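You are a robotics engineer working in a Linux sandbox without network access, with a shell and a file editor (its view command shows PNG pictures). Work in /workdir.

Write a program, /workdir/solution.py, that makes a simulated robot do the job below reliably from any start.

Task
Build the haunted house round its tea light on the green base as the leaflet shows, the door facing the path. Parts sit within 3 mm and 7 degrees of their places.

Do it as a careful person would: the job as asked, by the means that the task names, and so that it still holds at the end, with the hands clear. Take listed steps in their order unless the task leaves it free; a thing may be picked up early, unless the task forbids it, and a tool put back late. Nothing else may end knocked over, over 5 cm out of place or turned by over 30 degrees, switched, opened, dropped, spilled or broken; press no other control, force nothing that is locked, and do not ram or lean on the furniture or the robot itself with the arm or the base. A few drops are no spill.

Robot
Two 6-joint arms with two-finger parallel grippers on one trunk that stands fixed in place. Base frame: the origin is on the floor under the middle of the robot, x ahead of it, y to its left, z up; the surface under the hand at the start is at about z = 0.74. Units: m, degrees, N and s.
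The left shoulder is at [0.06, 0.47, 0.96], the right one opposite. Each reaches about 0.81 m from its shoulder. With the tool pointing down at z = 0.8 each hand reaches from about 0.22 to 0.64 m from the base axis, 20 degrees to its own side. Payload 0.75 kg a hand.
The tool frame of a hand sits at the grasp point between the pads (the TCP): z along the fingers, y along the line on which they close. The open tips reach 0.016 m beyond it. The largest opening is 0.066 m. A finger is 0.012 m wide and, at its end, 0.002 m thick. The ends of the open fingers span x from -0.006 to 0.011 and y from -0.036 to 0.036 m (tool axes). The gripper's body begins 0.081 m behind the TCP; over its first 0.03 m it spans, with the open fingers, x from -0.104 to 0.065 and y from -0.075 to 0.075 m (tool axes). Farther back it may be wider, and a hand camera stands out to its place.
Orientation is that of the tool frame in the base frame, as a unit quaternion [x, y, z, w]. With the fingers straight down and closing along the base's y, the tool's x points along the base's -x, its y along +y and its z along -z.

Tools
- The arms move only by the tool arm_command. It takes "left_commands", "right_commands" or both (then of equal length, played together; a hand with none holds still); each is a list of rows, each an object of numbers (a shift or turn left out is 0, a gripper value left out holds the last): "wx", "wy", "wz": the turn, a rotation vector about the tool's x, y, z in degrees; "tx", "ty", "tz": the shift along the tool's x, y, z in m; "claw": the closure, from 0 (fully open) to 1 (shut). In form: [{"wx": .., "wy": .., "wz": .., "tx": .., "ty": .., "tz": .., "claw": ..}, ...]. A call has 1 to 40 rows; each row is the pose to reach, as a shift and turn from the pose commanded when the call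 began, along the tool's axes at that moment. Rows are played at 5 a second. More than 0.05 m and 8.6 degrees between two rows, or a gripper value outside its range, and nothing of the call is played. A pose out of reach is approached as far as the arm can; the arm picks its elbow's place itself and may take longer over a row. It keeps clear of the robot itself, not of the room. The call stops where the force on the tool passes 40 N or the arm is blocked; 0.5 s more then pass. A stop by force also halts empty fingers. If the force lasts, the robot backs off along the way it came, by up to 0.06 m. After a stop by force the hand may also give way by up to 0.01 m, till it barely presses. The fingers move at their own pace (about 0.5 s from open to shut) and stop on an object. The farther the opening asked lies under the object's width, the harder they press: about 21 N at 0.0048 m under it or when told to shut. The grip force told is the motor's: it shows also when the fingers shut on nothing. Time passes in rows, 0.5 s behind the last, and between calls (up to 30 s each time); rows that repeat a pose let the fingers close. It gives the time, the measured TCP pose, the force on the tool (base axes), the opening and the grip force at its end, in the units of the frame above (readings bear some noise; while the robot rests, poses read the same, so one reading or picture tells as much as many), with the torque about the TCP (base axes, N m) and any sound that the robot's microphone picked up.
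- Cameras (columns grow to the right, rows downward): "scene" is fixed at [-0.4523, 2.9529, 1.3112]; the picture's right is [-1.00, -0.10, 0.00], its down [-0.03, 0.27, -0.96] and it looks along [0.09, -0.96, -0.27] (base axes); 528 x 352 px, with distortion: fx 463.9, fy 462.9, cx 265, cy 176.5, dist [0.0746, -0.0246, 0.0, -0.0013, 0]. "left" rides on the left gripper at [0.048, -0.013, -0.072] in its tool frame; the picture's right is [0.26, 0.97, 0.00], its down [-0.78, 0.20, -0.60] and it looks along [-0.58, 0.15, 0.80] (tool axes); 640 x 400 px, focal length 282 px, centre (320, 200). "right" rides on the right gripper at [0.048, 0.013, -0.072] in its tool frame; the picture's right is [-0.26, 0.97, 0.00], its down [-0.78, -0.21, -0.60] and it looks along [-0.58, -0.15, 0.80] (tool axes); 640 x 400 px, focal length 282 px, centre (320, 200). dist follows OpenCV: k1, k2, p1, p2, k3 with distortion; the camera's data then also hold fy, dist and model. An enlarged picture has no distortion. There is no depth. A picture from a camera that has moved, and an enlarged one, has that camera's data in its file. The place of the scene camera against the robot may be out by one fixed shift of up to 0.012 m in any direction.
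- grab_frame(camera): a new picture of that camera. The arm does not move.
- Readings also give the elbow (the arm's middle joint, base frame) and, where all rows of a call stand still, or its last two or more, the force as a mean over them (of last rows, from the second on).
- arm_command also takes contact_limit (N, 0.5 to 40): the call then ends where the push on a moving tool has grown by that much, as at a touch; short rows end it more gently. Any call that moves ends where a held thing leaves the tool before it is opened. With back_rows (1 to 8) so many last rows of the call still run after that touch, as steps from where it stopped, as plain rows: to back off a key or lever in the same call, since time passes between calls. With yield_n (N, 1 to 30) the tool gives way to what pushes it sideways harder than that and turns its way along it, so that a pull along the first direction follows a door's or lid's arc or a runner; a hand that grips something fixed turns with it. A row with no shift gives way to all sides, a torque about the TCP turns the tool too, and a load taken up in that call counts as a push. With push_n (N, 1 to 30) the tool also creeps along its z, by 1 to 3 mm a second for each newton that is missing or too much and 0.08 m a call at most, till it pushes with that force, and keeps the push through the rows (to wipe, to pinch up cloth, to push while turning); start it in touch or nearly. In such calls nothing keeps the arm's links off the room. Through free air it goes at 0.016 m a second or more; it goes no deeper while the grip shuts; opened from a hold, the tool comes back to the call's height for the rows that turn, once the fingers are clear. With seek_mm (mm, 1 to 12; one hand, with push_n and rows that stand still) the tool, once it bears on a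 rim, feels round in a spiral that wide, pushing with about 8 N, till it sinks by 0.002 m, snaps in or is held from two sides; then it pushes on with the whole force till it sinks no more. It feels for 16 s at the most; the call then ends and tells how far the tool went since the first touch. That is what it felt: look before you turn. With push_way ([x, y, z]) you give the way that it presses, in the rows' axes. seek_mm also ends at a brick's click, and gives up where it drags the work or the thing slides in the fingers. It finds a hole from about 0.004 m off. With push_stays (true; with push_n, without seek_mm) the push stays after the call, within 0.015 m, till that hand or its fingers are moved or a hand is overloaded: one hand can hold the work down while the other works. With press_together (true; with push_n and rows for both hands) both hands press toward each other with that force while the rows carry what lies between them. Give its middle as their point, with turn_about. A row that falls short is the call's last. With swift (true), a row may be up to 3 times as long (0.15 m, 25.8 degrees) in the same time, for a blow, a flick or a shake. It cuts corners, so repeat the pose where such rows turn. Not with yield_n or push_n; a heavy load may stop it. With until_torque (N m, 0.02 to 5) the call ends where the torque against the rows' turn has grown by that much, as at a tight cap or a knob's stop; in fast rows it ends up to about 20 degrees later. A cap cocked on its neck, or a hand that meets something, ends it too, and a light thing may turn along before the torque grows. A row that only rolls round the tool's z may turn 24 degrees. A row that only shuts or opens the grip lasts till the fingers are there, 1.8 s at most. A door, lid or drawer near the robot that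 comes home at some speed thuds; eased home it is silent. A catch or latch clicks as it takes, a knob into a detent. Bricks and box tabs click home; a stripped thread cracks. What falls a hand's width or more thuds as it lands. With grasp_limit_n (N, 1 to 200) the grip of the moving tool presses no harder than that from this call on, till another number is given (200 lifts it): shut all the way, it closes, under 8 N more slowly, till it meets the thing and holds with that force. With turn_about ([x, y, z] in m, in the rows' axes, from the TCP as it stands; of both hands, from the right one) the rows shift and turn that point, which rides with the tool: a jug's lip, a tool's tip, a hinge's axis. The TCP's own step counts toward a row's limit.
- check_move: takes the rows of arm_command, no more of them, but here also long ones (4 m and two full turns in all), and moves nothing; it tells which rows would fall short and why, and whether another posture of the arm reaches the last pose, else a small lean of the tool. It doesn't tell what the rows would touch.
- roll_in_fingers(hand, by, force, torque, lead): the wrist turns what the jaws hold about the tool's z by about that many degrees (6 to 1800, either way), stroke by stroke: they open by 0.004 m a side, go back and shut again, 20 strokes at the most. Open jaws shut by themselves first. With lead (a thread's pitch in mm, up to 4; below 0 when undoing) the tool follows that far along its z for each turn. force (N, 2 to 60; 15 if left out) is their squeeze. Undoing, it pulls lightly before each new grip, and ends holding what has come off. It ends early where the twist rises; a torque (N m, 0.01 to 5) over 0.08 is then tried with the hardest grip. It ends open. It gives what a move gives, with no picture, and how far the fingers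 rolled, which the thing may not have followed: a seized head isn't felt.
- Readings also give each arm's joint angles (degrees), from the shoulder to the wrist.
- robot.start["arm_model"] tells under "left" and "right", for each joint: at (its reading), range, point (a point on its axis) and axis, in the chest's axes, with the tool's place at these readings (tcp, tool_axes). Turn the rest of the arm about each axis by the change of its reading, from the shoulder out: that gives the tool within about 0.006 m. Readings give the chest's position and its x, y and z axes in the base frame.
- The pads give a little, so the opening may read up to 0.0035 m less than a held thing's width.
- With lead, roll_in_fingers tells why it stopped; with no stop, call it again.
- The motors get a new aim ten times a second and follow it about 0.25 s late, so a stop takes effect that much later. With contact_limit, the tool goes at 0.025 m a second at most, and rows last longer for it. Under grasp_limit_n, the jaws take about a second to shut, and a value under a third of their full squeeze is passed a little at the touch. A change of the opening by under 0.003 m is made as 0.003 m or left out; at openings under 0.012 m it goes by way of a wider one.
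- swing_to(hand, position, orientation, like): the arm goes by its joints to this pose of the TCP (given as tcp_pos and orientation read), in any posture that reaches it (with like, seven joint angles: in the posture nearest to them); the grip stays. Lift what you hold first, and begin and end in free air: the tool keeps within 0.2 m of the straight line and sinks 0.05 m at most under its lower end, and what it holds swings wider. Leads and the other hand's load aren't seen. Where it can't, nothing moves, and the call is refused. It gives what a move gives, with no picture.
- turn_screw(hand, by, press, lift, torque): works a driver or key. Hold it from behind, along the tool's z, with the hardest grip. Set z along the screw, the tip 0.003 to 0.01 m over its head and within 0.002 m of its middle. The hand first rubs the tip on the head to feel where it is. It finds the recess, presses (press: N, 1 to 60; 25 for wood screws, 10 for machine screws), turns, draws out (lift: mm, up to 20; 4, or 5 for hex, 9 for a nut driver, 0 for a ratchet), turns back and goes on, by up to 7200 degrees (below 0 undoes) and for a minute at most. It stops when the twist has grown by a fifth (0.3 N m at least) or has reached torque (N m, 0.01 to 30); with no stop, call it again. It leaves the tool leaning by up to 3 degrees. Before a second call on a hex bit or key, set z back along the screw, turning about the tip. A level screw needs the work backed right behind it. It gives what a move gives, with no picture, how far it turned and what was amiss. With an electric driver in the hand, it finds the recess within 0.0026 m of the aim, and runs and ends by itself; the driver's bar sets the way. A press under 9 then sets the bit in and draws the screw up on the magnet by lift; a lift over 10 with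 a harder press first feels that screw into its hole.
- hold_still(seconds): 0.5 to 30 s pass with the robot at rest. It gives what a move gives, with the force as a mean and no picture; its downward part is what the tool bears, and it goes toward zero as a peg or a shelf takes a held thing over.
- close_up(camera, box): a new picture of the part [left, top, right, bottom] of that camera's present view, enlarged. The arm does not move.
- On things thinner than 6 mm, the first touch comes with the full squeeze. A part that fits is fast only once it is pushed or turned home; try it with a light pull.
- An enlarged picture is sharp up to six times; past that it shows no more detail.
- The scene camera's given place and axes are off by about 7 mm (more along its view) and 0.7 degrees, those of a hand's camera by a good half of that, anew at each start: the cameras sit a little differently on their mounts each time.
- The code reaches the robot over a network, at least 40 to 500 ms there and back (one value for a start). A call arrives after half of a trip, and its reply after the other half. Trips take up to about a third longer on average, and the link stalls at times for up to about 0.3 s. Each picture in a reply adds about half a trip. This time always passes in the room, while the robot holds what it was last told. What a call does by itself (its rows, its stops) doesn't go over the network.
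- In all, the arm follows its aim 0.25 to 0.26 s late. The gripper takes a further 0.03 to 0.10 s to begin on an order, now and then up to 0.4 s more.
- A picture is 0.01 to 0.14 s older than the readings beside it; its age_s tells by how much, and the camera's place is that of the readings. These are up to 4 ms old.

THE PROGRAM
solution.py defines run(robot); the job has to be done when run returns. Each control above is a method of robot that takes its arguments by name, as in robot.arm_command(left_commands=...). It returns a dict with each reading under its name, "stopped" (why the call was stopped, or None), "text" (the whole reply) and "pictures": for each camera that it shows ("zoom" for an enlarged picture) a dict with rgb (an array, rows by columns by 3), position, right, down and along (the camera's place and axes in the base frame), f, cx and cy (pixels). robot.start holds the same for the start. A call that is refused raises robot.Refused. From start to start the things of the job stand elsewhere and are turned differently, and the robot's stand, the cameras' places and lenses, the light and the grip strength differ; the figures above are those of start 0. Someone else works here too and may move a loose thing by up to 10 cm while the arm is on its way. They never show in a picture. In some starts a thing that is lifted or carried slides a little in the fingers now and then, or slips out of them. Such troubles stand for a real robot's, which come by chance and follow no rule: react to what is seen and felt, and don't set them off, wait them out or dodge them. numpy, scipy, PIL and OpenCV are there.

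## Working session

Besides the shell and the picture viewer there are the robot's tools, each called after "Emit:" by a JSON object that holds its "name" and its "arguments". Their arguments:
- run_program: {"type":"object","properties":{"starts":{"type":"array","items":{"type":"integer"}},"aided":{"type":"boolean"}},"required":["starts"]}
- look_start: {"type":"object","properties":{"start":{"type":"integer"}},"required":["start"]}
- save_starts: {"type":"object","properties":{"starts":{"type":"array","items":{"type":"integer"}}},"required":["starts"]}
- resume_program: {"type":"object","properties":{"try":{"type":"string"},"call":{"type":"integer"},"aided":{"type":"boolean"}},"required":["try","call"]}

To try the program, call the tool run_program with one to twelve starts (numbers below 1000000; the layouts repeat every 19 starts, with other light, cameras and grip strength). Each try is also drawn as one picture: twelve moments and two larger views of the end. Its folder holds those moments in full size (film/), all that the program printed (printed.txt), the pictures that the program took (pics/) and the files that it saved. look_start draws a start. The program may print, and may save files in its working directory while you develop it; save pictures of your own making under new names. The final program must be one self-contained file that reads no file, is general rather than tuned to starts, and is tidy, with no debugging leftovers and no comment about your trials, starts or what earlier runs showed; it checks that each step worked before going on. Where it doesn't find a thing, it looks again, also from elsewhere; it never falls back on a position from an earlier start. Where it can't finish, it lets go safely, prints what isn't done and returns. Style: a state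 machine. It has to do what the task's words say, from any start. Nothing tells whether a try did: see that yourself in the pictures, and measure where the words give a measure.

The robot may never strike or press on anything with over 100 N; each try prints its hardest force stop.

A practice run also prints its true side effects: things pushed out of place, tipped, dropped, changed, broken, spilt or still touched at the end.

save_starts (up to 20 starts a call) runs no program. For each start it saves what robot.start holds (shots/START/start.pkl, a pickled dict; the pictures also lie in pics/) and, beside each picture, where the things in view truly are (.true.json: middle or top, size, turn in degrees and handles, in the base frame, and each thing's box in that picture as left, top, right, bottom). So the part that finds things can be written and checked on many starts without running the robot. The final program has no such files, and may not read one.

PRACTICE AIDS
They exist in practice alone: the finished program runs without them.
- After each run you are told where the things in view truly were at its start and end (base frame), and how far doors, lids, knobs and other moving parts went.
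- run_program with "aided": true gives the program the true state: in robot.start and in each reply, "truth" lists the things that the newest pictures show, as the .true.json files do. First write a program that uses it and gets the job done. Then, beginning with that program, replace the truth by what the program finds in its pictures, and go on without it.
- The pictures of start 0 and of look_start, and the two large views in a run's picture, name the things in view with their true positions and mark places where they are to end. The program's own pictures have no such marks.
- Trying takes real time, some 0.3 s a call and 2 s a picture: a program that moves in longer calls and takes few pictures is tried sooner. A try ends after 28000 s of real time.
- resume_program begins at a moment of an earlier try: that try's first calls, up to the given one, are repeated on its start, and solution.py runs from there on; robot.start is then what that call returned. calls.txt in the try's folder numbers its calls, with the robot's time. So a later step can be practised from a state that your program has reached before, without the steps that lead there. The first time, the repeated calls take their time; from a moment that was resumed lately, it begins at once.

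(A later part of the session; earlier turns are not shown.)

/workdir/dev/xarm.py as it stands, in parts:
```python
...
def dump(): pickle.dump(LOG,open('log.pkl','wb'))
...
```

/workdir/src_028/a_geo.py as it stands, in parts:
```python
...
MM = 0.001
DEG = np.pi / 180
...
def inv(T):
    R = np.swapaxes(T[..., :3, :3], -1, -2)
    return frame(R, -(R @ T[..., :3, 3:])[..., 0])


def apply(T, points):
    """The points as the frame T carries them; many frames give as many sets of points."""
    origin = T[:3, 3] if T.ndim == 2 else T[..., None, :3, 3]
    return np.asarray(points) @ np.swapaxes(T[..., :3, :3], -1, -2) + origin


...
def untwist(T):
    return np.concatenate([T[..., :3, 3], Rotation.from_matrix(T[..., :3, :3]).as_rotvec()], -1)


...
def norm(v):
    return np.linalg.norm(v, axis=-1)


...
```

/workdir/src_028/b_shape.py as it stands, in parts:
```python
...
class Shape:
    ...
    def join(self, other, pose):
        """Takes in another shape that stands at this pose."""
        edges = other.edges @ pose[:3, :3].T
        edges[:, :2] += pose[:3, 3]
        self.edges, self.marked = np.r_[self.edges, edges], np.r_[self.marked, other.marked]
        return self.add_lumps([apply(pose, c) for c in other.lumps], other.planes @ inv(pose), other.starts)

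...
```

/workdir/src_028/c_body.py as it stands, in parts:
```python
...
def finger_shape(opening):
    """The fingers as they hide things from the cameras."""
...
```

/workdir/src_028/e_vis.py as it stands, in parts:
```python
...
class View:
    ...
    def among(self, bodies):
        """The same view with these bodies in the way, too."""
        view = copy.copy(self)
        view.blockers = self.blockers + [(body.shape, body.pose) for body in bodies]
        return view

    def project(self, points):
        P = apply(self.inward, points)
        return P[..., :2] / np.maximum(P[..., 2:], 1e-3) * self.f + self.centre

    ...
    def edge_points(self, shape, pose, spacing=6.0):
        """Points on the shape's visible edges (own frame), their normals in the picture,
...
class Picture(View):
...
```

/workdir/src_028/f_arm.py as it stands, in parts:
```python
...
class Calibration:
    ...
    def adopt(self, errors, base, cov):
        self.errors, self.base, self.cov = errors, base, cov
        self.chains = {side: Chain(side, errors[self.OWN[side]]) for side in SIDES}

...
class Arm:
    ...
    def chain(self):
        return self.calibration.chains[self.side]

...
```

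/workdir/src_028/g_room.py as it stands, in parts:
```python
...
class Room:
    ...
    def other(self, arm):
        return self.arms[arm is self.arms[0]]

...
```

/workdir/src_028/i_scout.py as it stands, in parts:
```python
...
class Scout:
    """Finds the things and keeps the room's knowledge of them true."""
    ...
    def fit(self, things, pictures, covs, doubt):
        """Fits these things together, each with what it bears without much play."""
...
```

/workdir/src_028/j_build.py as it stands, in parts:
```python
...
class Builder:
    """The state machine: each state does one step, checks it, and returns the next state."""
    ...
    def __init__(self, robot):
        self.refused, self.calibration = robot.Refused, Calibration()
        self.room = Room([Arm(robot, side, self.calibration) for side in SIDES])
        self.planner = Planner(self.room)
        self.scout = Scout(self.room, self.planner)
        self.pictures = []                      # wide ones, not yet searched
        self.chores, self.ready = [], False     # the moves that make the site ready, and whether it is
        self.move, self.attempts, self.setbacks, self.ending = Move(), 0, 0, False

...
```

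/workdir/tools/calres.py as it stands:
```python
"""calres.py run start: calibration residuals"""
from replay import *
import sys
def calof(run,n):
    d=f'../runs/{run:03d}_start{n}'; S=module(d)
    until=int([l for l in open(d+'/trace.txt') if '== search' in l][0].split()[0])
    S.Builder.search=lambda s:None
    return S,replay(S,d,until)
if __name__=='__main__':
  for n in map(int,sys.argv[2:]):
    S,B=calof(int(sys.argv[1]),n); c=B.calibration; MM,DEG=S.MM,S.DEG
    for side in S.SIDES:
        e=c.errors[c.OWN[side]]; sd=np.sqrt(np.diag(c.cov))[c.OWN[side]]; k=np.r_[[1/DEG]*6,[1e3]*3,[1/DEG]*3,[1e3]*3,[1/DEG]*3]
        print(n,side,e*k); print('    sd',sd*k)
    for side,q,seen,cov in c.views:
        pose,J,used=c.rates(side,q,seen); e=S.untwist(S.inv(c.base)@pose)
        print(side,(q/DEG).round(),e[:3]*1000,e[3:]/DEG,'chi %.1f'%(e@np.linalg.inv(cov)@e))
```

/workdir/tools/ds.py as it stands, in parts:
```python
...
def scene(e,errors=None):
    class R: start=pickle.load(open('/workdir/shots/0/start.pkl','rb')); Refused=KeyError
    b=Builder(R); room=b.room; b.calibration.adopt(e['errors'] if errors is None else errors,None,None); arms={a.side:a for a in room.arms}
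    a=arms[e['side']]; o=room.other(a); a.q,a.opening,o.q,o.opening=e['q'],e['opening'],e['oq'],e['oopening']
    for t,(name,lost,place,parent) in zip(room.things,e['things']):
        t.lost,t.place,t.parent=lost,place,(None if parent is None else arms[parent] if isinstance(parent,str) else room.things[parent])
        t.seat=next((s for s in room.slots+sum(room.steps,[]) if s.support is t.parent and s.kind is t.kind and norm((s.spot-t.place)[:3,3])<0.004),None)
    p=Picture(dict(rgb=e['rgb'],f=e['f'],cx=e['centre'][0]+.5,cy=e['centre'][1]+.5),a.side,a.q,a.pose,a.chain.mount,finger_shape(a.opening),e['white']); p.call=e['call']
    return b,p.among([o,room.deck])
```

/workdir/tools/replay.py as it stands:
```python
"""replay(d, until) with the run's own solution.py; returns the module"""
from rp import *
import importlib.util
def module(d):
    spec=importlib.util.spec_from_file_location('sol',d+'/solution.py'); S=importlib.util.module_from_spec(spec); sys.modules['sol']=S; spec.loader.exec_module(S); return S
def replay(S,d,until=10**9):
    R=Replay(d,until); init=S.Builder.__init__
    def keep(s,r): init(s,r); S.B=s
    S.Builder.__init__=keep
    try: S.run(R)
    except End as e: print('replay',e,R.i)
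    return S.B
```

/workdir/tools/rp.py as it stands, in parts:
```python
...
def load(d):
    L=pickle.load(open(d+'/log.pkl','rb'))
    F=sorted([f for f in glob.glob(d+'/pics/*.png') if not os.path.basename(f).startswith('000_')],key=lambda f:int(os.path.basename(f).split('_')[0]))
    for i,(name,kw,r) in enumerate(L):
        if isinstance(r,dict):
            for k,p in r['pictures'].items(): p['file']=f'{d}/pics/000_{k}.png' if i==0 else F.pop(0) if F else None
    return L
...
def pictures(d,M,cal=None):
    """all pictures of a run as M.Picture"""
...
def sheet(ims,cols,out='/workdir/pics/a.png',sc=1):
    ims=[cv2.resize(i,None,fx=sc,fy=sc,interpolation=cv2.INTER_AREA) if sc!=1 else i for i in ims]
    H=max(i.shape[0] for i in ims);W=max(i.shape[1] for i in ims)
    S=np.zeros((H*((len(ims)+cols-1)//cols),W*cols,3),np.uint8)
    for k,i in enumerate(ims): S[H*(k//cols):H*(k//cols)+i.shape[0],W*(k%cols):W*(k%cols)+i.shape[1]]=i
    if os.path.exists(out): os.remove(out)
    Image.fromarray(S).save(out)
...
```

```bash
cd /workdir/runs; f=028_start123/trace.txt; n=$(grep -n "did not go in" $f | head -1 | cut -d: -f1); sed -n "$((n-16)),$((n+42))p" $f | cut -c1-420
```

```text
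 222    fit base: s0.94 n1174 d[0.3 -2.2 -0.1][-0.2 0.2 0.0]
 222    fit post: s0.89 n265 d[0.3 -2.6 -0.1][-0.1 0.0 0.2]
 222    gauge 11
 222 == choose t=438 cpu=90
 222 == approach t=438 cpu=90 post right cost 0.00 tilt 0 w 16+11 at [387.5 -253.4 743.6] -73 to [355.9 -16.1 744.1]
 224    fit post holder: s0.90 n564 d[-0.1 -0.3 -0.1][0.0 0.2 -0.1]
 224    refit post holder True [312.6 -206.7 739.9] -73.1 lean 0.2
 224 == grasp t=443 cpu=91
 228    homed [0.36 0.27 0.98] in 0
 231    homed [-0.02 0.33 -0.80] in 3
 232 == carry t=454 cpu=91 width 15.1
 234 == aim t=461 cpu=91 width 15.1
 236    fit post: s0.78 n211 d[0.2 0.8 2.0][0.3 -0.8 0.0]
 236    fit base: s0.77 n1113 d[0.3 1.8 0.1][-0.2 0.1 0.3]
 236 == insert t=461 cpu=91
 246    lower e10 left 11.9 n9 [0.1 0.2 5.7]1.7 [-0.0 -0.3 2.8]-0.7 [-0.1 -0.2 2.0]0.5 [0.8 0.9 1.9]2.8 [0.8 0.8 1.9]2.6 [0.7 0.7 1.9]2.5 [0.3 0.2 1.8]1.0 [-0.0 -0.1 2.0]3.5 [1.2 1.4 1.9]5.1
 247 SETBACK the post did not go in
 247 == carry t=474 cpu=91 width 15.1
 248 == aim t=475 cpu=91 width 15.1
 250    fit post: s0.78 n216 d[-0.5 -0.1 0.2][-0.2 -0.1 0.0]
 250    fit base: s0.78 n1144 d[-0.5 0.4 0.2][-0.1 0.2 -0.0]
 250 == insert t=475 cpu=91
 261    lower e10 left 11.9 n10 [-0.7 0.8 6.4]1.4 [-0.8 -0.6 2.6]-0.1 [0.3 0.7 2.3]0.3 [0.3 0.7 2.3]0.5 [0.8 1.3 2.1]6.2 [0.9 1.3 2.1]4.5 [0.4 0.6 2.2]1.0 [1.3 2.0 2.1]3.8 [0.4 0.7 2.1]0.8 [0.6 1.0 1.9]10.8
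 262 SETBACK the post did not go in
 262 == carry t=489 cpu=91 width 15.1
 263 == aim t=491 cpu=91 width 15.1
 265    fit post: s0.80 n213 d[0.5 -0.1 0.3][-0.1 -0.1 -0.1]
 265    fit base: s0.78 n1136 d[0.4 -0.3 0.4][-0.1 0.2 0.1]
 265 == insert t=491 cpu=92
 276    lower e10 left 11.9 n10 [-1.1 -0.4 6.2]1.1 [-0.2 0.5 3.1]-0.7 [-0.1 0.5 2.1]2.8 [0.1 0.6 2.1]3.6 [0.4 0.9 2.0]5.3 [0.5 0.9 2.0]5.3 [0.4 0.9 2.0]4.8 [0.4 0.9 2.0]3.7 [0.3 0.5 2.0]8.1 [0.3 0.5 1.9]8.8
 277 SETBACK the post did not go in
 277 == carry t=505 cpu=92 width 15.1
 278 == aim t=506 cpu=92 width 15.1
 280    fit post: s0.78 n220 d[-0.3 -0.3 -0.5][-0.2 -0.1 0.0]
 280    fit base: s0.79 n1130 d[-0.2 0.0 0.4][-0.2 0.2 0.0]
 280 == insert t=506 cpu=92
 288    lower e10 left 11.4 n7 [-0.3 -1.2 5.4]-0.3 [0.8 1.3 3.7]1.2 [1.0 1.3 2.8]1.0 [0.4 1.4 2.3]0.5 [-0.1 0.7 2.1]-0.6 [-0.0 0.5 2.0]1.2 [-0.3 0.2 1.4]9.1
 289 SETBACK the post did not go in
 289 == carry t=518 cpu=92 width 15.1
 290 == aim t=520 cpu=92 width 15.1
 292    fit post: s0.78 n215 d[0.2 0.4 0.2][0.2 0.2 -0.1]
 292    fit base: s0.78 n1129 d[0.3 0.0 0.3][-0.1 0.2 -0.0]
 292 == insert t=520 cpu=92
 302    lower e10 left 11.7 n9 [0.6 0.2 7.3]2.2 [0.5 0.2 3.3]0.9 [0.3 -0.3 2.1]0.1 [0.4 -0.1 2.0]2.2 [0.9 1.0 1.8]5.0 [0.9 1.0 1.9]3.0 [-0.1 -0.7 2.0]0.4 [0.0 -0.4 1.8]1.9 [1.5 2.6 1.7]8.7
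 303 SETBACK the post did not go in
 303 == carry t=533 cpu=92 width 15.1
 304 == aim t=534 cpu=92 width 15.1
 306    fit post: s0.78 n214 d[-0.0 -0.1 0.3][-0.1 -0.1 0.0]
 306    fit base: s0.78 n1132 d[0.0 -0.0 0.2][-0.2 0.1 0.0]
 306 == insert t=534 cpu=92
 315    lower e10 left 12.3 n8 [-1.3 -0.9 4.3]0.4 [-1.0 -0.0 2.5]0.3 [0.3 0.4 2.5]2.1 [0.6 0.4 2.4]2.9 [0.6 0.5 2.4]5.6 [0.8 0.6 2.2]8.8 [0.7 0.5 2.4]6.3 [0.5 0.2 2.3]8.0
 316 SETBACK the post did not go in
 316 == carry t=546 cpu=93 width 15.1
 317 == aim t=548 cpu=93 width 15.1
 319    fit post: s0.78 n216 d[0.1 -0.1 -0.4][-0.0 -0.0 -0.0]
 319    fit base: s0.78 n1122 d[0.1 -0.0 0.2][-0.2 0.1 -0.0]
 319 == insert t=548 cpu=93
 327    lower e10 left 11.8 n7 [-0.4 0.9 6.9]1.8 [0.0 1.0 4.5]0.8 [-0.0 1.0 2.3]1.8 [0.7 0.2 2.1]0.8 [0.9 0.3 2.0]1.1 [0.9 0.2 1.9]3.4 [1.1 0.6 1.8]8.7
 328 SETBACK the post did not go in
```

```bash
cd /workdir/runs; f=028_start114/trace.txt; n=$(grep -n "chimney does not sit" $f | head -1 | cut -d: -f1); sed -n "$((n-32)),$((n+62))p" $f | cut -c1-330
```

```text
 522 == grasp t=889 cpu=112
 527    homed [2.27 -0.42 1.60] in 1
 530    homed [-0.42 -0.09 -0.10] in 3
 531 == carry t=900 cpu=112 width 13.9
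 533 == aim t=909 cpu=112 width 13.9
 535    fit chimney: s0.62 n122 d[0.5 0.1 -0.2][0.7 -0.2 -0.0]
 535    fit roof: s0.45 n431 d[0.6 0.6 1.3][0.2 0.0 -0.1]
 535    slid s0.87 n125 d[-0.2 -0.4 -1.1][0.3 0.4 -0.0]
 535    fit base: s0.12 n4 d[-0.3 -0.4 -0.0][0.0 -0.0 0.1]
 535    refit base True [385.2 2.0 734.8] -3.7 lean 1.4
 535    fit chimney: s0.62 n123 d[0.2 0.4 0.8][0.4 0.0 0.0]
 535    fit roof: s0.91 n428 d[0.3 -0.6 1.1][-0.7 0.3 -0.3]
 535 == insert t=909 cpu=113
 551    lower e10 left 0.9 n15 [-1.1 -1.1 6.6]-0.2 [0.7 0.9 4.5]0.9 [0.9 1.1 2.6]1.4 [0.5 0.3 2.3]0.3 [0.3 0.2 2.0]0.7 [0.2 0.2 1.1]0.3 [0.4 0.5 0.9]0.1 [0.4 0.7 -2.5]-0.8 [0.1 -0.1 -5.8]1.3 [-0.3 0.1 -9.0]6.6 [0.2 0.8 -9.1]7.5 [0.3 1.3 -9.2]9.0 [0.3 1.3 -9.2]8.8 [-0.0 0.6 -9.1]8.3 [-0.0 0.5 -9.1]11.0
 551 == release t=926 cpu=113
 554 == check t=931 cpu=113
 556    fit roof: s0.89 n438 d[0.5 0.7 1.5][-0.4 0.0 0.0]
 556    fit roof: s0.39 n429 d[-0.1 -0.2 1.2][-0.4 -0.0 -0.3]
 556    fit chimney: s0.60 n149 d[0.4 -0.6 -0.4][-0.7 -1.1 -0.3]
 556    gauge 01
 558    fit roof: s0.57 n720 d[-0.1 -0.0 0.9][-0.1 0.0 0.0]
 558    fit base: s0.96 n176 d[0.4 -2.6 0.1][0.1 0.1 -0.5]
 558    refit base True [385.5 -0.6 740.1] -4.1 lean 0.1
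 558    fit roof: s0.44 n732 d[0.2 -0.6 -1.4][-0.4 -0.2 0.2]
 558    fit chimney: s0.44 n221 d[1.6 -1.5 -0.2][-0.8 -2.6 -1.4]
 558    gauge 01
 560    fit roof: s0.48 n916 d[-0.4 -0.2 -2.0][1.0 0.7 0.4]
 560    fit base: s0.93 n178 d[-0.9 0.9 -0.3][-0.1 0.2 -0.0]
 560    refit base True [384.6 0.3 739.7] -4.1 lean 0.2
 560    fit roof: s0.44 n968 d[0.6 -1.7 -1.4][-0.1 0.2 0.2]
 560    fit chimney: s0.33 n285 d[-0.5 0.4 -0.7][0.1 2.3 3.4]
 560    gauge 01
 560 SETBACK the chimney does not sit well
 560 == choose t=938 cpu=115
 560 == search t=938 cpu=115
 561    fit roof: s0.75 n225 d[-1.6 -0.8 -2.9][0.5 -0.1 0.5]
 561    fit roof: s0.74 n213 d[0.4 -0.0 -0.4][0.1 -0.0 0.0]
 561    fit chimney: s0.94 n66 d[1.3 -0.3 -0.9][0.6 -0.2 -0.5]
 561    gauge 11
 561    try_seats chimney True
 561 == choose t=938 cpu=115
 561 == approach t=938 cpu=115 bat right cost 0.31 tilt 40 w 8+11 at [448.1 -289.2 744.0] -91 to [387.1 20.3 890.5]
 564    fit post holder: s0.75 n218 d[-0.3 -0.5 -0.3][-0.1 -0.4 0.3]
 564    refit post holder True [447.4 -249.1 739.6] -89.9 lean 0.4
 564 == grasp t=950 cpu=115
 568    homed [-1.30 -0.22 0.20] in 0
 570    homed [-0.64 -0.00 0.62] in 2
 571 == carry t=960 cpu=115 width 7.6
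 574 == aim t=971 cpu=116 width 7.6
 576    fit bat: s0.83 n180 d[-0.0 -0.0 0.2][0.1 0.6 -0.0]
 576    fit roof: s0.72 n277 d[-2.4 -1.0 -0.7][0.6 0.3 -0.1]
 576    fit bat: s0.83 n180 d[-0.0 -0.0 0.2][0.1 0.6 -0.0]
 576    fit roof: s0.72 n277 d[-2.4 -1.0 -0.7][0.6 0.3 -0.1]
 576 == insert t=971 cpu=116
 587    lower e10 left 9.8 n10 [-1.4 -1.2 4.4]-0.9 [-0.3 0.7 3.8]1.2 [-0.4 0.5 0.8]0.1 [-0.6 0.8 -0.1]0.0 [-0.3 0.8 0.0]0.5 [-0.4 0.7 -0.1]1.6 [-0.3 0.7 -0.0]0.6 [0.2 1.5 -0.0]1.7 [0.1 0.2 0.1]1.0 [0.5 -0.4 -0.2]5.4
 588 SETBACK the bat did not go in
 588 == carry t=986 cpu=116 width 7.6
 590 == aim t=989 cpu=116 width 7.6
 592    fit bat: s0.72 n185 d[0.1 -0.0 -1.7][-0.4 0.5 0.2]
 592    fit roof: s0.33 n291 d[2.1 -0.2 0.6][0.1 -0.3 0.4]
 592    slid s0.85 n180 d[0.2 0.2 -0.7][0.1 0.0 0.1]
 592    fit base: s0.87 n100 d[1.0 1.6 0.0][0.1 0.2 -0.1]
 592    refit base True [385.8 1.8 740.0] -4.3 lean 0.2
 592    fit bat: s0.84 n182 d[-0.3 -0.2 0.6][-0.1 0.1 0.0]
 592    fit roof: s0.71 n290 d[-0.8 -1.3 -0.5][-0.1 -0.1 0.3]
 592 == insert t=989 cpu=116
 603    lower e10 left 10.1 n10 [-1.2 0.2 8.0]1.3 [0.8 -0.1 3.2]1.4 [0.8 -0.1 2.4]0.5 [0.1 0.3 2.0]0.3 [0.1 0.2 1.8]1.4 [0.6 0.7 0.6]0.1 [0.4 -0.0 1.4]-1.1 [0.4 -0.0 1.4]0.2 [0.3 -0.1 1.0]1.2 [0.9 -0.1 0.1]7.6
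 604 SETBACK the bat did not go in
 604 == carry t=1003 cpu=117 width 7.6
 606 == aim t=1006 cpu=117 width 7.6
 608    fit bat: s0.84 n182 d[1.1 0.4 -2.0][0.1 -0.2 -0.1]
 608    fit roof: s0.34 n295 d[2.2 0.0 0.9][-0.1 -0.2 0.2]
 608    fit base: s0.91 n96 d[-0.1 -0.1 -0.0][0.1 0.2 -0.0]
 608    refit base True [385.7 1.7 740.0] -4.3 lean 0.2
 608    fit bat: s0.84 n182 d[1.1 0.3 -2.1][0.1 -0.2 -0.1]
 608    fit roof: s0.33 n295 d[2.2 0.2 1.0][-0.1 -0.2 0.2]
 611    fit bat: s0.82 n175 d[0.1 -0.6 -1.0][-0.5 0.1 -0.0]
 611    fit roof: s0.26 n301 d[-0.9 0.2 0.8][0.3 -0.4 0.5]
 611    fit base: s0.89 n97 d[0.1 -0.9 -0.3][0.2 0.3 -0.1]
 611    refit base True [385.8 0.8 739.7] -4.3 lean 0.3
 611    fit bat: s0.81 n174 d[0.2 -0.4 -1.3][-0.4 0.1 -0.0]
 611    fit roof: s0.26 n304 d[-1.0 1.1 0.7][0.0 -0.2 0.6]
 614    fit bat: s0.83 n160 d[-0.7 -0.7 0.9][-0.4 0.1 -0.6]
 614    fit roof: s0.68 n264 d[0.3 1.3 -0.1][-0.3 0.1 0.1]
 614    fit bat: s0.83 n160 d[-0.7 -0.7 0.9][-0.4 0.1 -0.6]
 614    fit roof: s0.68 n264 d[0.3 1.3 -0.1][-0.3 0.1 0.1]
 614 == insert t=1013 cpu=117
 628    lower e10 left 7.7 n13 [-1.1 -0.8 5.3]1.4 [0.3 -0.2 3.5]1.1 [0.4 -0.3 2.0]1.6 [0.5 -0.5 1.1]0.3 [0.6 -0.8 0.5]0.7 [-0.6 -0.2 0.3]-0.1 [-1.0 -0.5 -0.9]-1.1 [-0.6 0.1 -1.9]-0.6 [-0.6 0.6 -1.8]1.5 [0.2 1.3 -1.9]2.9 [0.4 0.7 -2.0]4.9 [1.8 1.0 -2.2]9.7 [1.5 1.4 -2.3]13.2
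 629 SETBACK the bat did not go in
 629 == carry t=1031 cpu=117 width 7.6
 632 == aim t=1036 cpu=118 width 7.6
 634    fit bat: s0.83 n174 d[-0.1 0.4 0.9][0.2 -0.0 0.6]
 634    fit roof: s0.70 n263 d[-0.4 0.2 -0.1][-0.0 0.1 -0.3]
 634    fit bat: s0.83 n174 d[-0.1 0.4 0.9][0.2 -0.0 0.6]
 634    fit roof: s0.70 n263 d[-0.4 0.2 -0.1][-0.0 0.1 -0.3]
```

```bash
cd /workdir/tools; export OMP_NUM_THREADS=1; cat > fits.py <<'E'
"""fits.py run start [until]: the inputs of all Scout.fit calls -> data/f_run_start.pkl"""
from replay import *
run,n=int(sys.argv[1]),int(sys.argv[2]); until=int(sys.argv[3]) if len(sys.argv)>3 else 10**9
d=f'../runs/{run:03d}_start{n}'; S=module(d); out=[]; pics={}; plain=S.Scout.look; fit=S.Scout.fit
def look(s,arm,*a,**k):
    p=plain(s,arm,*a,**k); o=s.room.other(arm); p.call=len(S._REC.log)-1; R=S._REC.robot
    pics[p.call]=dict(side=arm.side,q=p.q,file=list(R.L[p.call][2]['pictures'].values())[0]['file'],f=p.f,centre=p.centre,white=p.white,opening=arm.opening,oq=o.q,oopening=o.opening)
    return p
def ft(s,things,pictures,covs,doubt):
    r=s.room; caller=[f.f_code.co_name for f in (sys._getframe(1),sys._getframe(2),sys._getframe(3)) if f.f_code.co_name!='wrapped'][0]
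    e=dict(call=len(S._REC.log)-1,caller=caller,which=[r.things.index(t) for t in things],pics=[p.call for p in pictures],covs=covs,doubt=doubt,errors=r.arms[0].calibration.errors,q=[a.q for a in r.arms],opening=[a.opening for a in r.arms],
      things=[(t.kind.name,t.lost,t.place,r.things.index(t.parent) if t.parent in r.things else getattr(t.parent,'side',None)) for t in r.things])
    f=fit(s,things,pictures,covs,doubt); e['out']=[(x.pose,x.share,x.count) for x in f]; out.append(e); return f
S.Scout.look=look; S.Scout.fit=ft
B=replay(S,d,until); c=B.calibration; pickle.dump((out,pics,(c.views,c.errors,c.base,c.cov)),open(f'data/f_{run}_{n}.pkl','wb'))
E
cat > fs.py <<'E'
"""rebuild Scout.fit calls from fits.py's data with the current source"""
from rp import *
import j_build as M
from j_build import *
def fdata(run,n): return pickle.load(open(f'/workdir/tools/data/f_{run}_{n}.pkl','rb'))
_st=pickle.load(open('/workdir/shots/0/start.pkl','rb'))
def fscene(e,pics,errors=None):
    class R: start=_st; Refused=KeyError
    b=Builder(R); room=b.room; b.calibration.adopt(e['errors'] if errors is None else errors,None,None); arms={a.side:a for a in room.arms}; P=[]
    for c in e['pics']:
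        d=pics[c]; a=arms[d['side']]; o=room.other(a); a.q,a.opening,o.q,o.opening=d['q'],d['opening'],d['oq'],d['oopening']
        p=Picture(dict(rgb=np.array(Image.open(d['file']).convert('RGB')),f=d['f'],cx=d['centre'][0]+.5,cy=d['centre'][1]+.5),a.side,a.q,a.pose,a.chain.mount,finger_shape(a.opening),d['white']); p.call=c
        P.append(p.among([o,room.deck]))
    for a,q,w in zip(room.arms,e['q'],e['opening']): a.q,a.opening=q,w
    for t,(name,lost,place,parent) in zip(room.things,e['things']):
        t.lost,t.place,t.parent=lost,place,(None if parent is None else arms[parent] if isinstance(parent,str) else room.things[parent])
        if isinstance(parent,str): arms[parent].load=t
        t.seat=next((s for s in room.slots+sum(room.steps,[]) if s.support is t.parent and s.kind is t.kind and norm((s.spot-t.place)[:3,3])<0.004),None)
    return b,[room.things[i] for i in e['which']],P
def v(a,k=1000): return '['+' '.join(f'{x*k:.1f}' for x in a)+']'
def fs(f,ref=None):
    d=untwist(inv(f.expected if ref is None else ref)@f.pose); return f's{f.share:.2f} n{f.count} d{v(d[:3])}{v(d[3:],1/DEG)}'
def draw(fits,text=''):
    ims=[]
    for k,p in enumerate(fits[0].pictures):
        im=None
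        for i,f in enumerate(fits):
            q=f.pictures[k]; im=(q.rgb if im is None else im).copy(); pose=getattr(f,'seen',[f.pose]*9)[k]
            for u,w in q.project(apply(pose,q.edge_points(f.shape,pose,4)[0])): im[int(round(w)),int(round(u))]=[(255,0,255),(0,255,255),(255,255,0)][i%3]
        im=np.ascontiguousarray(im[::-1,::-1]); cv2.putText(im,f'{text} {p.call} {p.side}',(4,16),0,0.55,(0,255,0),2); ims.append(im)
    return ims
E
(python fits.py 28 123 300 > /tmp/a.txt 2>&1 &); python fits.py 28 114 640; cat /tmp/a.txt | tail -3
```

```text
Setback: the chimney does not sit well
Setback: the bat did not go in
Setback: the bat did not go in
Setback: the bat did not go in
replay end 641
Setback: the post did not go in
Setback: the post did not go in
replay end 301
```

```bash
cd /workdir/tools; export OMP_NUM_THREADS=1; cat > t41.py <<'E'
from fs import *
ims=[]
for a in sys.argv[1:]:
    run,n,call=map(int,a.split(':')); E,pics,cal=fdata(run,n); e=[e for e in E if e['call']==call][0]
    b,things,P=fscene(e,pics); F=b.scout.fit(things,P,e['covs'],e['doubt']); print(a,e['caller'],[fs(f) for f in F])
    for p in P:
        f=b.scout.fit(things,[p],e['covs'],4*MM); print('   alone',p.call,p.side,(p.q/DEG).round(),[fs(x) for x in f])
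    ims+=draw(F,str(n))
sheet(ims,2)
E
python t41.py 28:123:236 28:114:576; python calres.py 28 123 114 | cut -c1-150
```

```text
28:123:236 sight ['s0.78 n211 d[0.2 0.8 2.0][0.3 -0.8 0.0]', 's0.77 n1113 d[0.3 1.8 0.1][-0.2 0.1 0.3]']
   alone 235 right [56. 45. 61. -1. 75. 68.] ['s0.86 n96 d[0.7 0.7 0.5][0.4 -0.3 -0.2]', 's0.93 n327 d[0.4 -2.4 0.2][-0.1 0.3 0.0]']
   alone 236 left [-66. -28. 132.  -0.  42.  11.] ['s0.70 n128 d[-1.4 0.2 -2.1][0.4 -0.6 0.4]', 's0.94 n780 d[0.0 0.4 0.2][0.0 0.1 0.0]']
28:114:576 sight ['s0.83 n180 d[-0.0 -0.0 0.2][0.1 0.6 -0.0]', 's0.72 n277 d[-2.4 -1.0 -0.7][0.6 0.3 -0.1]']
   alone 575 right [  70.   40.   52.  -40.   79. -101.] ['s0.77 n53 d[1.6 0.1 -1.1][0.0 -0.6 0.0]', 's0.83 n19 d[0.8 -1.4 -0.1][0.1 -0.0 0.3]']
   alone 576 left [-16.  28.  41. -36. 104. 146.] ['s0.84 n127 d[0.3 0.9 -1.8][0.4 0.6 -0.1]', 's0.93 n270 d[1.4 1.1 -1.5][0.5 0.3 -0.1]']
123 left [ 0.02 -0.04  0.13  1.08  0.36  2.68  1.41  1.25  0.87  0.15 -0.47  0.04  0.16 -0.53  0.53  0.04  0.02  0.01]
    sd [0.37 0.07 0.07 0.02 0.05 0.4  0.24 0.21 0.45 0.03 0.04 0.4  2.84 2.14 0.56 0.04 0.06 0.34]
123 right [ 0.04  0.17 -0.46  0.62 -0.8  -3.26  3.3  -0.49 -1.82 -0.23  0.32 -0.04 -0.17  0.41 -0.27  0.07  0.05  0.02]
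    sd [0.37 0.08 0.05 0.03 0.04 0.4  0.24 0.18 0.42 0.04 0.04 0.4  2.84 2.14 0.54 0.06 0.06 0.34]
left [-68.   5.  76.   9.  91. -34.] [-0.09  0.36  0.5 ] [ 0.14  0.36 -0.08] chi 1.3
left [ -8.   0.  88. -21.  84.  85.] [-0.03 -0.3  -0.53] [-0.14  0.01  0.07] chi 0.5
left [ -9. -19. 106.  10.  94.  97.] [ 0.04 -0.62 -0.16] [-0.06  0.1  -0.15] chi 0.6
left [-31. -42. 117.   4.  92.  -6.] [ 0.25 -0.37 -0.07] [ 0.03 -0.08  0.03] chi 0.8
right [68.  5. 76. -9. 91. 34.] [-0.1  -0.24 -0.11] [-0.1  -0.04  0.02] chi 0.5
right [  9. -19. 106. -10.  94. -96.] [ 1.22 -3.26  2.47] [-0.38  0.07  0.27] chi 3.2
right [ 31. -42. 117.  -5.  92.   7.] [-0.08  0.85  0.02] [ 0.13 -0.19 -0.14] chi 1.3
left [-98. -43. 135.  39.  75.  49.] [-0.01 -0.03 -0.21] [-0.06  0.03  0.02] chi 0.9
left [ 12. -11. 127. -45.  92.  34.] [-0.23 -0.09 -0.11] [ 0.    0.04 -0.02] chi 0.5
left [ -23.   26.   86.  -44.   77. -125.] [-0.08  0.16 -0.21] [-0.04 -0.04 -0.01] chi 1.3
left [ -84.   20.   53.   15.   98. -142.] [ 0.09 -0.08  0.06] [ 0.04 -0.04 -0.02] chi 0.7
left [  13.  -12.  129.  -57.   73. -128.] [0.25 0.04 0.32] [ 0.   -0.    0.01] chi 0.9
right [ 24.  32.  80.  55.  73. 138.] [-0.38 -0.08 -0.02] [ 0.07  0.06 -0.02] chi 2.1
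right [ 89. -12. 142. -79.  38.  -7.] [-0.11  0.26 -0.33] [ 0.03  0.   -0.02] chi 1.7
right [ 16.   1. 115.  53.  80. -21.] [ 0.19  0.1  -0.16] [ 0.   -0.03 -0.04] chi 0.5
right [ 71.  46.  44. -14.  88. -72.] [ 0.22 -0.22  0.18] [-0.15 -0.02  0.05] chi 2.6
right [ 42. -12. 141.  77.  38. -15.] [-0.13  0.12  0.04] [ 0.01 -0.04  0.01] chi 0.5
114 left [ 0.69 -0.16 -0.43 -3.63 -0.66  1.75 -5.89  6.02  7.13 -0.16  0.11  0.02 -0.07  2.4  -0.25 -0.3   0.47  0.31]
    sd [0.37 0.11 0.08 0.03 0.05 0.4  0.22 0.2  0.65 0.04 0.04 0.4  2.84 2.15 0.71 0.08 0.06 0.34]
114 right [-0.55  0.52  0.52  1.9  -1.07 -0.8   5.55  2.45 -2.71 -0.25 -0.03 -0.01 -0.48 -2.36  1.17  0.19 -0.69 -0.24]
    sd [0.37 0.1  0.06 0.03 0.04 0.41 0.28 0.24 0.53 0.06 0.05 0.4  2.84 2.16 0.59 0.08 0.07 0.34]
left [-68.   5.  77.   9.  91. -34.] [-1.37  0.64  1.13] [ 0.12  0.42 -0.05] chi 2.1
left [-57.  -9. 105.  27.  61. -37.] [-0.77 -0.21  0.5 ] [0.1  0.16 0.09] chi 2.1
right [68.  5. 77. -9. 90. 34.] [ 1.77  1.34 -1.53] [ 0.02 -0.01  0.01] chi 5.3
right [ 57.  -9. 105. -27.  60.  37.] [ 0.35  0.58 -0.82] [-0.01  0.08  0.13] chi 2.0
right [  8.   1.  87.  21.  84. -85.] [ 0.04  1.9  -2.12] [-0.08 -0.04  0.  ] chi 4.3
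left [-49.  33.  74.  18.  44. 111.] [-0.68  0.19  0.61] [ 0.15  0.16 -0.03] chi 11.2
left [-15.   9.  94. -35.  74.  39.] [ 0.31  0.03 -0.43] [-0.04 -0.04 -0.01] chi 2.8
left [-86.  12. 100.  59.  75.  13.] [ 0.03 -0.08  0.19] [ 0.01 -0.03  0.  ] chi 0.5
left [ -81.   17.   83.   40.   63. -117.] [ 0.65  0.05 -0.71] [ 0.12 -0.09  0.01] chi 8.1
left [ -68.  -13.  129.   55.   20. -154.] [ 0.37 -0.33 -0.09] [-0.05 -0.02  0.01] chi 2.4
right [ 66. -15. 133. -66.  42. -28.] [ 0.28  0.49 -0.17] [ 0.03 -0.07 -0.07] chi 2.1
right [40. 30. 82. 16. 40. 80.] [-0.28 -0.45  0.52] [-0.14  0.16 -0.01] chi 8.8
right [ 79.  52.  41. -52. 101. -16.] [ 0.09 -0.34 -0.49] [ 0.04 -0.03  0.  ] chi 3.2
right [  9.   7.  97.  37.  73. -43.] [-0.14  0.15 -0.38] [ 0.05 -0.01  0.01] chi 1.6
right [ 20. -16. 134.  63.  43.  -1.] [ 0.15  0.25 -0.27] [ 0.03 -0.04 -0.02] chi 0.7
```

View /workdir/pics/a.png

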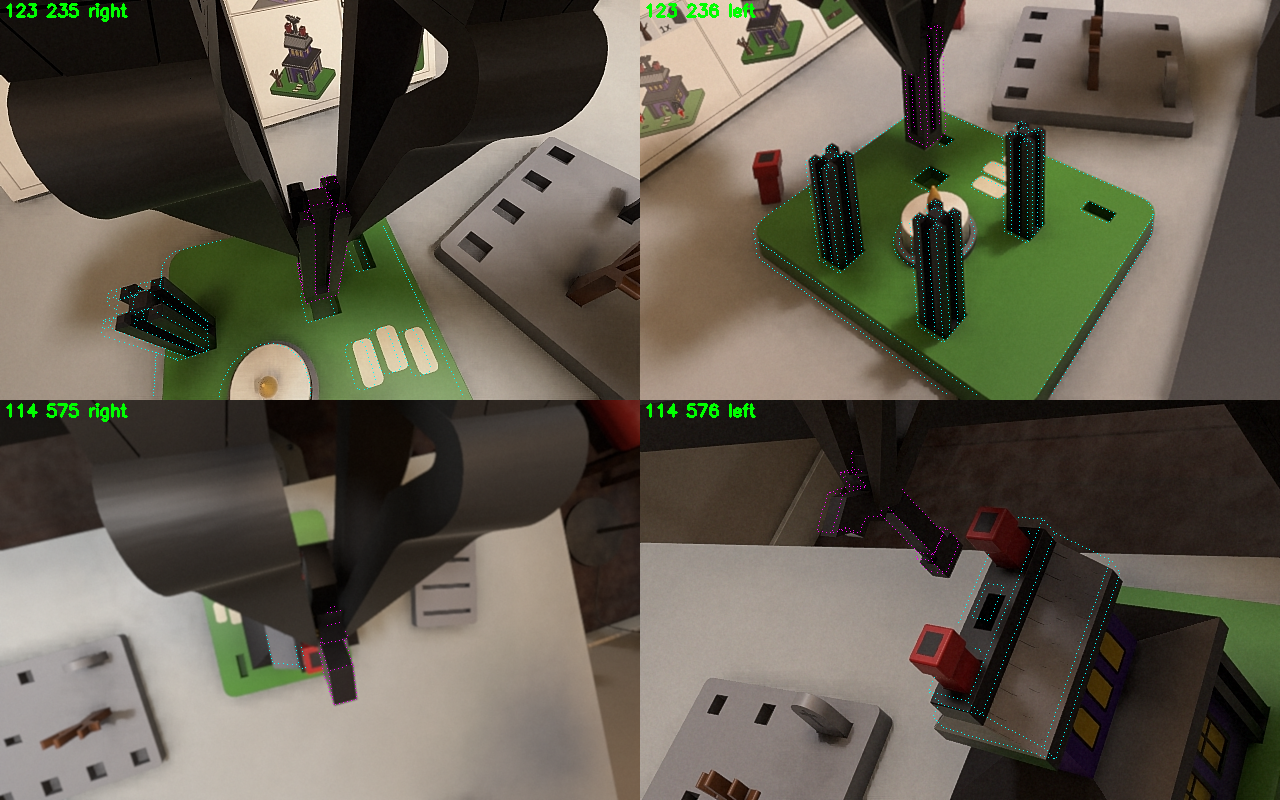

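```bash
cd /workdir/runs; f=028_start117/trace.txt; n=$(grep -n "SETBACK" $f | head -1 | cut -d: -f1); sed -n "$((n-32)),$((n+130))p" $f | grep -v "homed\|== grasp\|== choose\|== check" | cut -c1-330
```

```text
 245    fit base: s0.66 n928 d[-0.0 0.1 0.1][0.2 0.2 -0.0]
 245    fit window wall: s0.67 n123 d[1.1 2.3 1.1][2.0 -0.4 0.1]
 245    gauge 11
 245 == approach t=520 cpu=110 window wall left cost 0.00 tilt 0 w 5+11 at [386.3 328.3 743.7] -75 to [246.7 52.8 754.3]
 247    fit wall holder: s0.95 n526 d[0.4 1.1 0.1][0.3 -0.1 -0.1]
 247    refit wall holder True [340.8 315.9 740.1] -75.2 lean 0.3
 256 == carry t=544 cpu=111 width 3.8
 259 == aim t=558 cpu=111 width 3.8
 261    fit window wall: s0.88 n203 d[-4.1 0.2 -3.0][-0.3 0.6 -0.9]
 261    fit base: s0.70 n910 d[-0.7 0.8 0.6][0.1 0.2 -0.1]
 261    fit window wall: s0.79 n206 d[-4.4 0.4 -2.3][0.0 1.2 -0.7]
 261    fit base: s0.71 n900 d[-0.7 0.7 0.6][0.1 0.2 -0.0]
 261 == insert t=558 cpu=111
 280    lower e66 left 1.6 n18 [0.9 0.1 10.6]0.7 [0.8 0.1 6.1]2.1 [0.4 1.1 1.7]-0.1 [0.0 1.0 1.0]0.0 [0.3 0.1 1.0]1.0 [-0.1 0.2 -0.9]-0.2 [0.0 0.2 -1.7]0.4 [0.4 -0.5 -1.8]1.5 [0.6 -1.5 -2.0]10.4 [0.7 -1.7 -3.2]10.9 [-0.2 -0.0 -8.8]10.2 [0.1 -0.9 -24.3]9.7 [-0.4 -0.2 -40.8]8.6 [-2.1 4.3 -61.4]5.8 [0.3 -1.4 -64.5]9.8 [0.1 -1.7 -64
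 280 == release t=583 cpu=111
 285    fit base: s0.64 n1075 d[0.8 0.3 0.9][0.0 -0.2 0.4]
 285    fit base: s0.62 n1064 d[-0.0 -0.1 0.7][0.0 -0.2 -0.1]
 285    fit window wall: s0.44 n119 d[-2.3 -1.8 0.6][-1.4 2.8 -3.3]
 285    gauge 01
 287    fit base: s0.64 n1787 d[-0.1 -0.1 0.6][0.0 -0.1 -0.2]
 287    fit base: s0.64 n1777 d[-0.0 -0.0 0.5][0.0 -0.1 -0.0]
 287    fit window wall: s0.34 n231 d[1.4 -1.8 1.4][-1.5 -0.6 -1.2]
 287    gauge 01
 289    fit base: s0.65 n2745 d[-0.0 -0.0 0.5][0.0 -0.1 -0.1]
 289    fit base: s0.65 n2750 d[-0.0 -0.0 0.5][0.0 -0.1 -0.0]
 289    fit window wall: s0.35 n328 d[1.1 -2.3 0.8][-1.8 0.3 -0.7]
 289    gauge 01
 289 SETBACK the window wall does not sit well
 289 == search t=596 cpu=113
 290    fit base: s0.56 n803 d[1.4 -2.3 2.4][0.9 -0.7 -0.0]
 290    fit base: s0.56 n796 d[1.4 -2.2 2.4][0.9 -0.7 -0.0]
 290    refit base False [301.1 61.7 740.5] 99.4 lean 0.1
 290    fit base: s0.56 n793 d[1.3 -1.8 1.8][0.9 -0.8 0.4]
 290    fit window wall: s0.29 n152 d[0.5 0.2 -2.0][-2.6 0.4 0.1]
 290    gauge 00
 293       match l0 s0.37 n82 w-1.6 t0.03
 293       match l90 s0.34 n189 w-2.9 t0.62
 295       tumble [239.8 87.6 774.6] l42 s0.98 n434 w9.0 t0.89
 295    confirm window wall True [239.8 87.6 774.6] 98 l42
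 295    try_seats window wall True
 295 == approach t=606 cpu=126 window wall left cost 0.04 tilt 20 w 5+11 at [239.8 87.6 774.6] 98 to [275.5 93.9 754.6]
 295    no way left [-49 43 56 -18 103 80] [-68 41 40 5 121 15]
 299    fit window wall: s0.91 n82 d[0.1 -0.3 -0.2][-0.0 0.2 0.0]
 299    refit window wall True [240.1 87.8 774.5] 98.0 lean 42.3
 307 == carry t=646 cpu=127 width 3.8
 310 == aim t=658 cpu=128 width 3.8
 312    fit window wall: s0.96 n209 d[0.3 -0.0 0.9][0.0 -0.3 0.1]
 312    fit base: s0.83 n960 d[-0.7 -0.5 0.2][-0.0 -0.0 0.1]
 312 == insert t=658 cpu=128
 327    lower e66 left 4.1 n14 [0.7 -1.3 11.0]1.3 [0.1 0.1 6.4]0.8 [0.9 -1.4 3.5]0.7 [1.5 -1.7 3.0]1.5 [0.2 0.7 0.9]0.1 [0.7 -0.3 1.1]0.1 [0.5 -0.2 -0.8]0.7 [0.3 0.7 -2.0]1.6 [0.2 0.1 -5.7]0.8 [0.1 -0.1 -17.3]1.3 [0.1 -0.0 -32.7]1.6 [-0.3 1.3 -47.7]0.8 [2.2 -4.4 -55.7]9.7 [3.8 -5.9 -61.9]15.5
 329    fit window wall: s0.59 n145 d[-0.2 0.4 0.8][-0.4 -0.0 0.1]
 329    fit base: s0.79 n894 d[0.5 -0.3 0.1][0.1 0.2 -0.2]
 329    slid s0.65 n85 d[-1.2 0.0 1.0][-0.7 1.2 0.3]
 329    fit window wall: s0.47 n126 d[-1.1 0.7 1.1][0.3 -0.8 1.3]
 329    fit base: s0.77 n887 d[0.4 -0.4 0.0][0.1 0.1 -0.1]
 329 == release t=679 cpu=133
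 335    fit base: s0.87 n998 d[-0.6 0.2 0.2][0.1 0.2 -0.3]
 335    fit base: s0.87 n989 d[0.0 -0.0 0.2][0.1 0.2 -0.0]
 335    fit window wall: s0.34 n173 d[-0.4 1.3 0.0][0.8 -0.3 -1.3]
 335    gauge 01
 337    fit base: s0.85 n1665 d[0.0 -0.0 0.1][0.1 0.1 0.0]
 337    fit base: s0.85 n1656 d[-0.0 -0.0 0.2][0.1 0.1 0.0]
 337    fit window wall: s0.37 n240 d[-0.8 1.1 -0.5][0.9 0.2 -1.5]
 337    gauge 01
 339    fit base: s0.84 n2385 d[0.0 -0.0 0.2][0.0 0.1 -0.0]
 339    fit base: s0.84 n2382 d[0.0 0.0 0.2][0.0 0.1 -0.0]
 339    fit window wall: s0.34 n347 d[-0.3 0.3 0.1][0.4 1.3 -1.0]
 339    gauge 01
 339 SETBACK the window wall does not sit well
 339 == search t=700 cpu=134
 340    fit base: s0.72 n887 d[-0.6 -0.1 0.4][-0.1 0.0 0.0]
 340    fit base: s0.72 n916 d[-0.0 -0.0 0.4][-0.1 0.0 0.0]
 340    fit window wall: s0.37 n174 d[0.1 0.1 1.0][0.7 -0.2 -1.2]
 340    gauge 01
 341       match l1 s0.86 n182 w4.2 t0.52
 341       match l90 s0.38 n167 w-2.2 t0.15
 341    confirm window wall True [275.4 87.4 762.3] 22 l1
 341    try_seats window wall True
 341 == approach t=700 cpu=136 window wall left cost 0.00 tilt 0 w 5+11 at [275.4 87.4 762.3] 22 to [246.8 51.5 754.3]
 345    fit window wall: s0.74 n92 d[-1.2 -1.6 -0.1][-0.0 0.1 0.5]
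 345    refit window wall True [274.8 85.4 762.2] 22.8 lean 1.0
 352 == carry t=724 cpu=136 width 3.8
 354 == aim t=733 cpu=137 width 3.8
 356    fit window wall: s0.54 n196 d[2.1 0.9 1.3][0.5 -1.1 -0.0]
 356    fit base: s0.84 n1103 d[1.3 0.6 0.2][0.2 -0.1 0.1]
 356    slid s0.91 n197 d[1.7 0.2 -4.4][0.1 -0.6 0.1]
 356    fit window wall: s0.89 n196 d[-0.0 0.1 0.6][-0.0 0.0 -0.2]
 356    fit base: s0.85 n1092 d[1.2 0.5 0.1][0.2 0.0 -0.0]
 356 == insert t=733 cpu=137
 372    lower e66 left 3.2 n15 [-1.2 1.0 8.3]0.0 [-0.5 -0.3 5.2]-0.3 [0.1 -1.4 3.1]0.3 [0.2 -1.5 2.9]0.4 [-0.5 -0.2 1.7]0.1 [-0.3 -0.2 1.2]0.7 [-0.3 0.1 1.0]0.4 [-0.7 1.0 -1.5]0.3 [-0.3 0.0 -2.3]1.5 [-0.1 -0.7 -6.8]-0.5 [0.1 -0.8 -20.0]0.2 [-0.2 0.0 -36.2]0.7 [-0.4 0.6 -51.1]1.6 [0.2 -1.6 -62.1]9.2 [0.2 -1.6 -62.8]10.4
 374    fit window wall: s0.91 n85 d[-0.3 -0.3 -0.0][-0.0 -0.5 -0.0]
 374    fit base: s0.74 n1114 d[-0.1 -0.2 0.4][0.0 -0.2 -0.0]
 374    fit window wall: s0.89 n84 d[-0.3 -0.4 -0.1][-0.0 -0.1 -0.0]
 374    fit base: s0.74 n1117 d[-0.1 -0.2 0.3][0.0 -0.2 -0.0]
 374 == release t=754 cpu=137
 379    fit base: s0.86 n1205 d[-0.1 0.2 0.1][0.1 -0.1 0.1]
 379    fit base: s0.85 n1208 d[-0.0 -0.0 0.1][0.1 -0.1 -0.0]
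 379    fit window wall: s0.89 n89 d[-0.0 -0.2 0.2][-0.1 0.1 -0.2]
 379    gauge 11
 379 == approach t=761 cpu=138 window wall left cost 0.01 tilt 10 w 5+11 at [324.8 312.0 743.5] -76 to [276.0 93.7 754.2]
 381    fit wall holder: s0.89 n380 d[0.2 0.1 -0.7][-0.2 -0.3 -0.1]
 381    refit wall holder True [340.9 315.7 739.4] -75.3 lean 0.4
 388 == carry t=776 cpu=138 width 3.8
 390 == aim t=786 cpu=138 width 3.8
 392    fit window wall: s0.96 n204 d[-0.2 0.2 0.8][0.2 0.3 0.3]
 392    fit base: s0.87 n968 d[-0.1 -0.5 0.0][0.2 -0.1 0.0]
 392 == insert t=786 cpu=138
 406    lower e66 left 10.6 n13 [0.5 0.5 9.3]1.3 [0.9 -0.6 5.9]1.5 [0.7 -0.2 4.2]0.8 [0.2 0.3 1.2]0.4 [0.3 -0.7 0.5]0.7 [0.2 -0.6 0.3]0.6 [0.0 -0.4 -0.7]0.8 [-0.7 1.2 -2.8]1.0 [-0.2 0.3 -8.8]0.7 [-0.4 0.4 -25.3]0.3 [1.1 -2.6 -38.8]1.5 [0.4 -2.1 -51.3]7.3 [3.5 -5.0 -55.4]16.8
 407 SETBACK the window wall did not go in
 407 == carry t=808 cpu=138 width 3.8
 408 == aim t=810 cpu=139 width 3.8
 410    fit window wall: s0.97 n203 d[2.3 -0.5 -0.0][-0.4 -2.8 -0.0]
 410    fit base: s0.74 n979 d[0.1 0.1 -0.2][0.3 -0.0 -0.1]
 410    fit window wall: s0.97 n205 d[2.3 -0.5 -0.0][-0.4 -2.8 -0.0]
 410    fit base: s0.75 n980 d[0.1 0.1 -0.2][0.3 -0.0 -0.1]
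 410 == insert t=810 cpu=139
 425    lower e66 left 0.2 n14 [0.3 -1.8 9.8]1.3 [-0.0 -0.6 6.4]1.8 [-0.3 -0.2 3.8]2.1 [-0.1 0.2 2.2]0.7 [-0.0 -0.5 1.4]1.1 [0.1 -0.5 0.1]1.3 [0.3 -0.8 -0.9]1.9 [0.2 -0.8 -1.9]0.1 [-0.2 -0.2 -3.7]2.0 [-0.3 0.2 -11.0]0.8 [-0.5 -0.6 -26.4]0.8 [-0.8 0.3 -42.5]1.4 [0.2 -2.8 -52.2]8.7 [0.7 -4.2 -65.8]12.2
 425 == release t=830 cpu=139
 430    fit base: s0.44 n1149 d[0.7 -0.3 0.2][-0.1 -0.2 0.2]
 430    fit base: s0.49 n710 d[-0.7 -0.7 0.7][-0.9 -0.1 0.2]
 430    refit base True [300.0 65.8 737.3] 99.6 lean 0.6
 430    fit base: s0.75 n1146 d[-0.6 -1.1 0.5][0.3 0.0 -0.1]
 430    fit window wall: s0.55 n139 d[-3.6 3.7 3.7][3.3 2.7 -1.7]
 430    gauge 01
 432    fit base: s0.74 n1811 d[-0.6 -1.1 0.5][0.3 -0.0 -0.2]
 432    fit base: s0.72 n1784 d[-0.0 -0.0 0.6][0.3 -0.0 -0.0]
 432    fit window wall: s0.48 n241 d[-0.4 -2.1 0.8][-0.8 0.3 -2.8]
 432    gauge 01
 434    fit base: s0.71 n2342 d[-0.0 -0.0 0.5][0.3 -0.0 -0.0]
 434    fit base: s0.72 n2365 d[-0.1 0.0 0.4][0.3 -0.0 0.0]
 434    fit window wall: s0.47 n292 d[-1.3 -1.4 -0.5][-1.2 1.7 -1.7]
 434    gauge 01
 434 SETBACK the window wall does not sit well
 434 == search t=846 cpu=141
 435    fit base: s0.61 n622 d[-0.5 0.4 0.3][0.2 0.1 -0.1]
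 435    fit base: s0.62 n621 d[-0.5 0.4 0.3][0.2 0.2 -0.1]
 435    refit base False [301.3 65.4 740.5] 99.4 lean 0.3
 435    fit base: s0.61 n628 d[-0.5 0.4 0.3][0.2 0.2 -0.1]
 435    fit window wall: s0.63 n148 d[-0.2 0.3 -2.8][-1.6 0.7 -2.5]
 435    gauge 10
```

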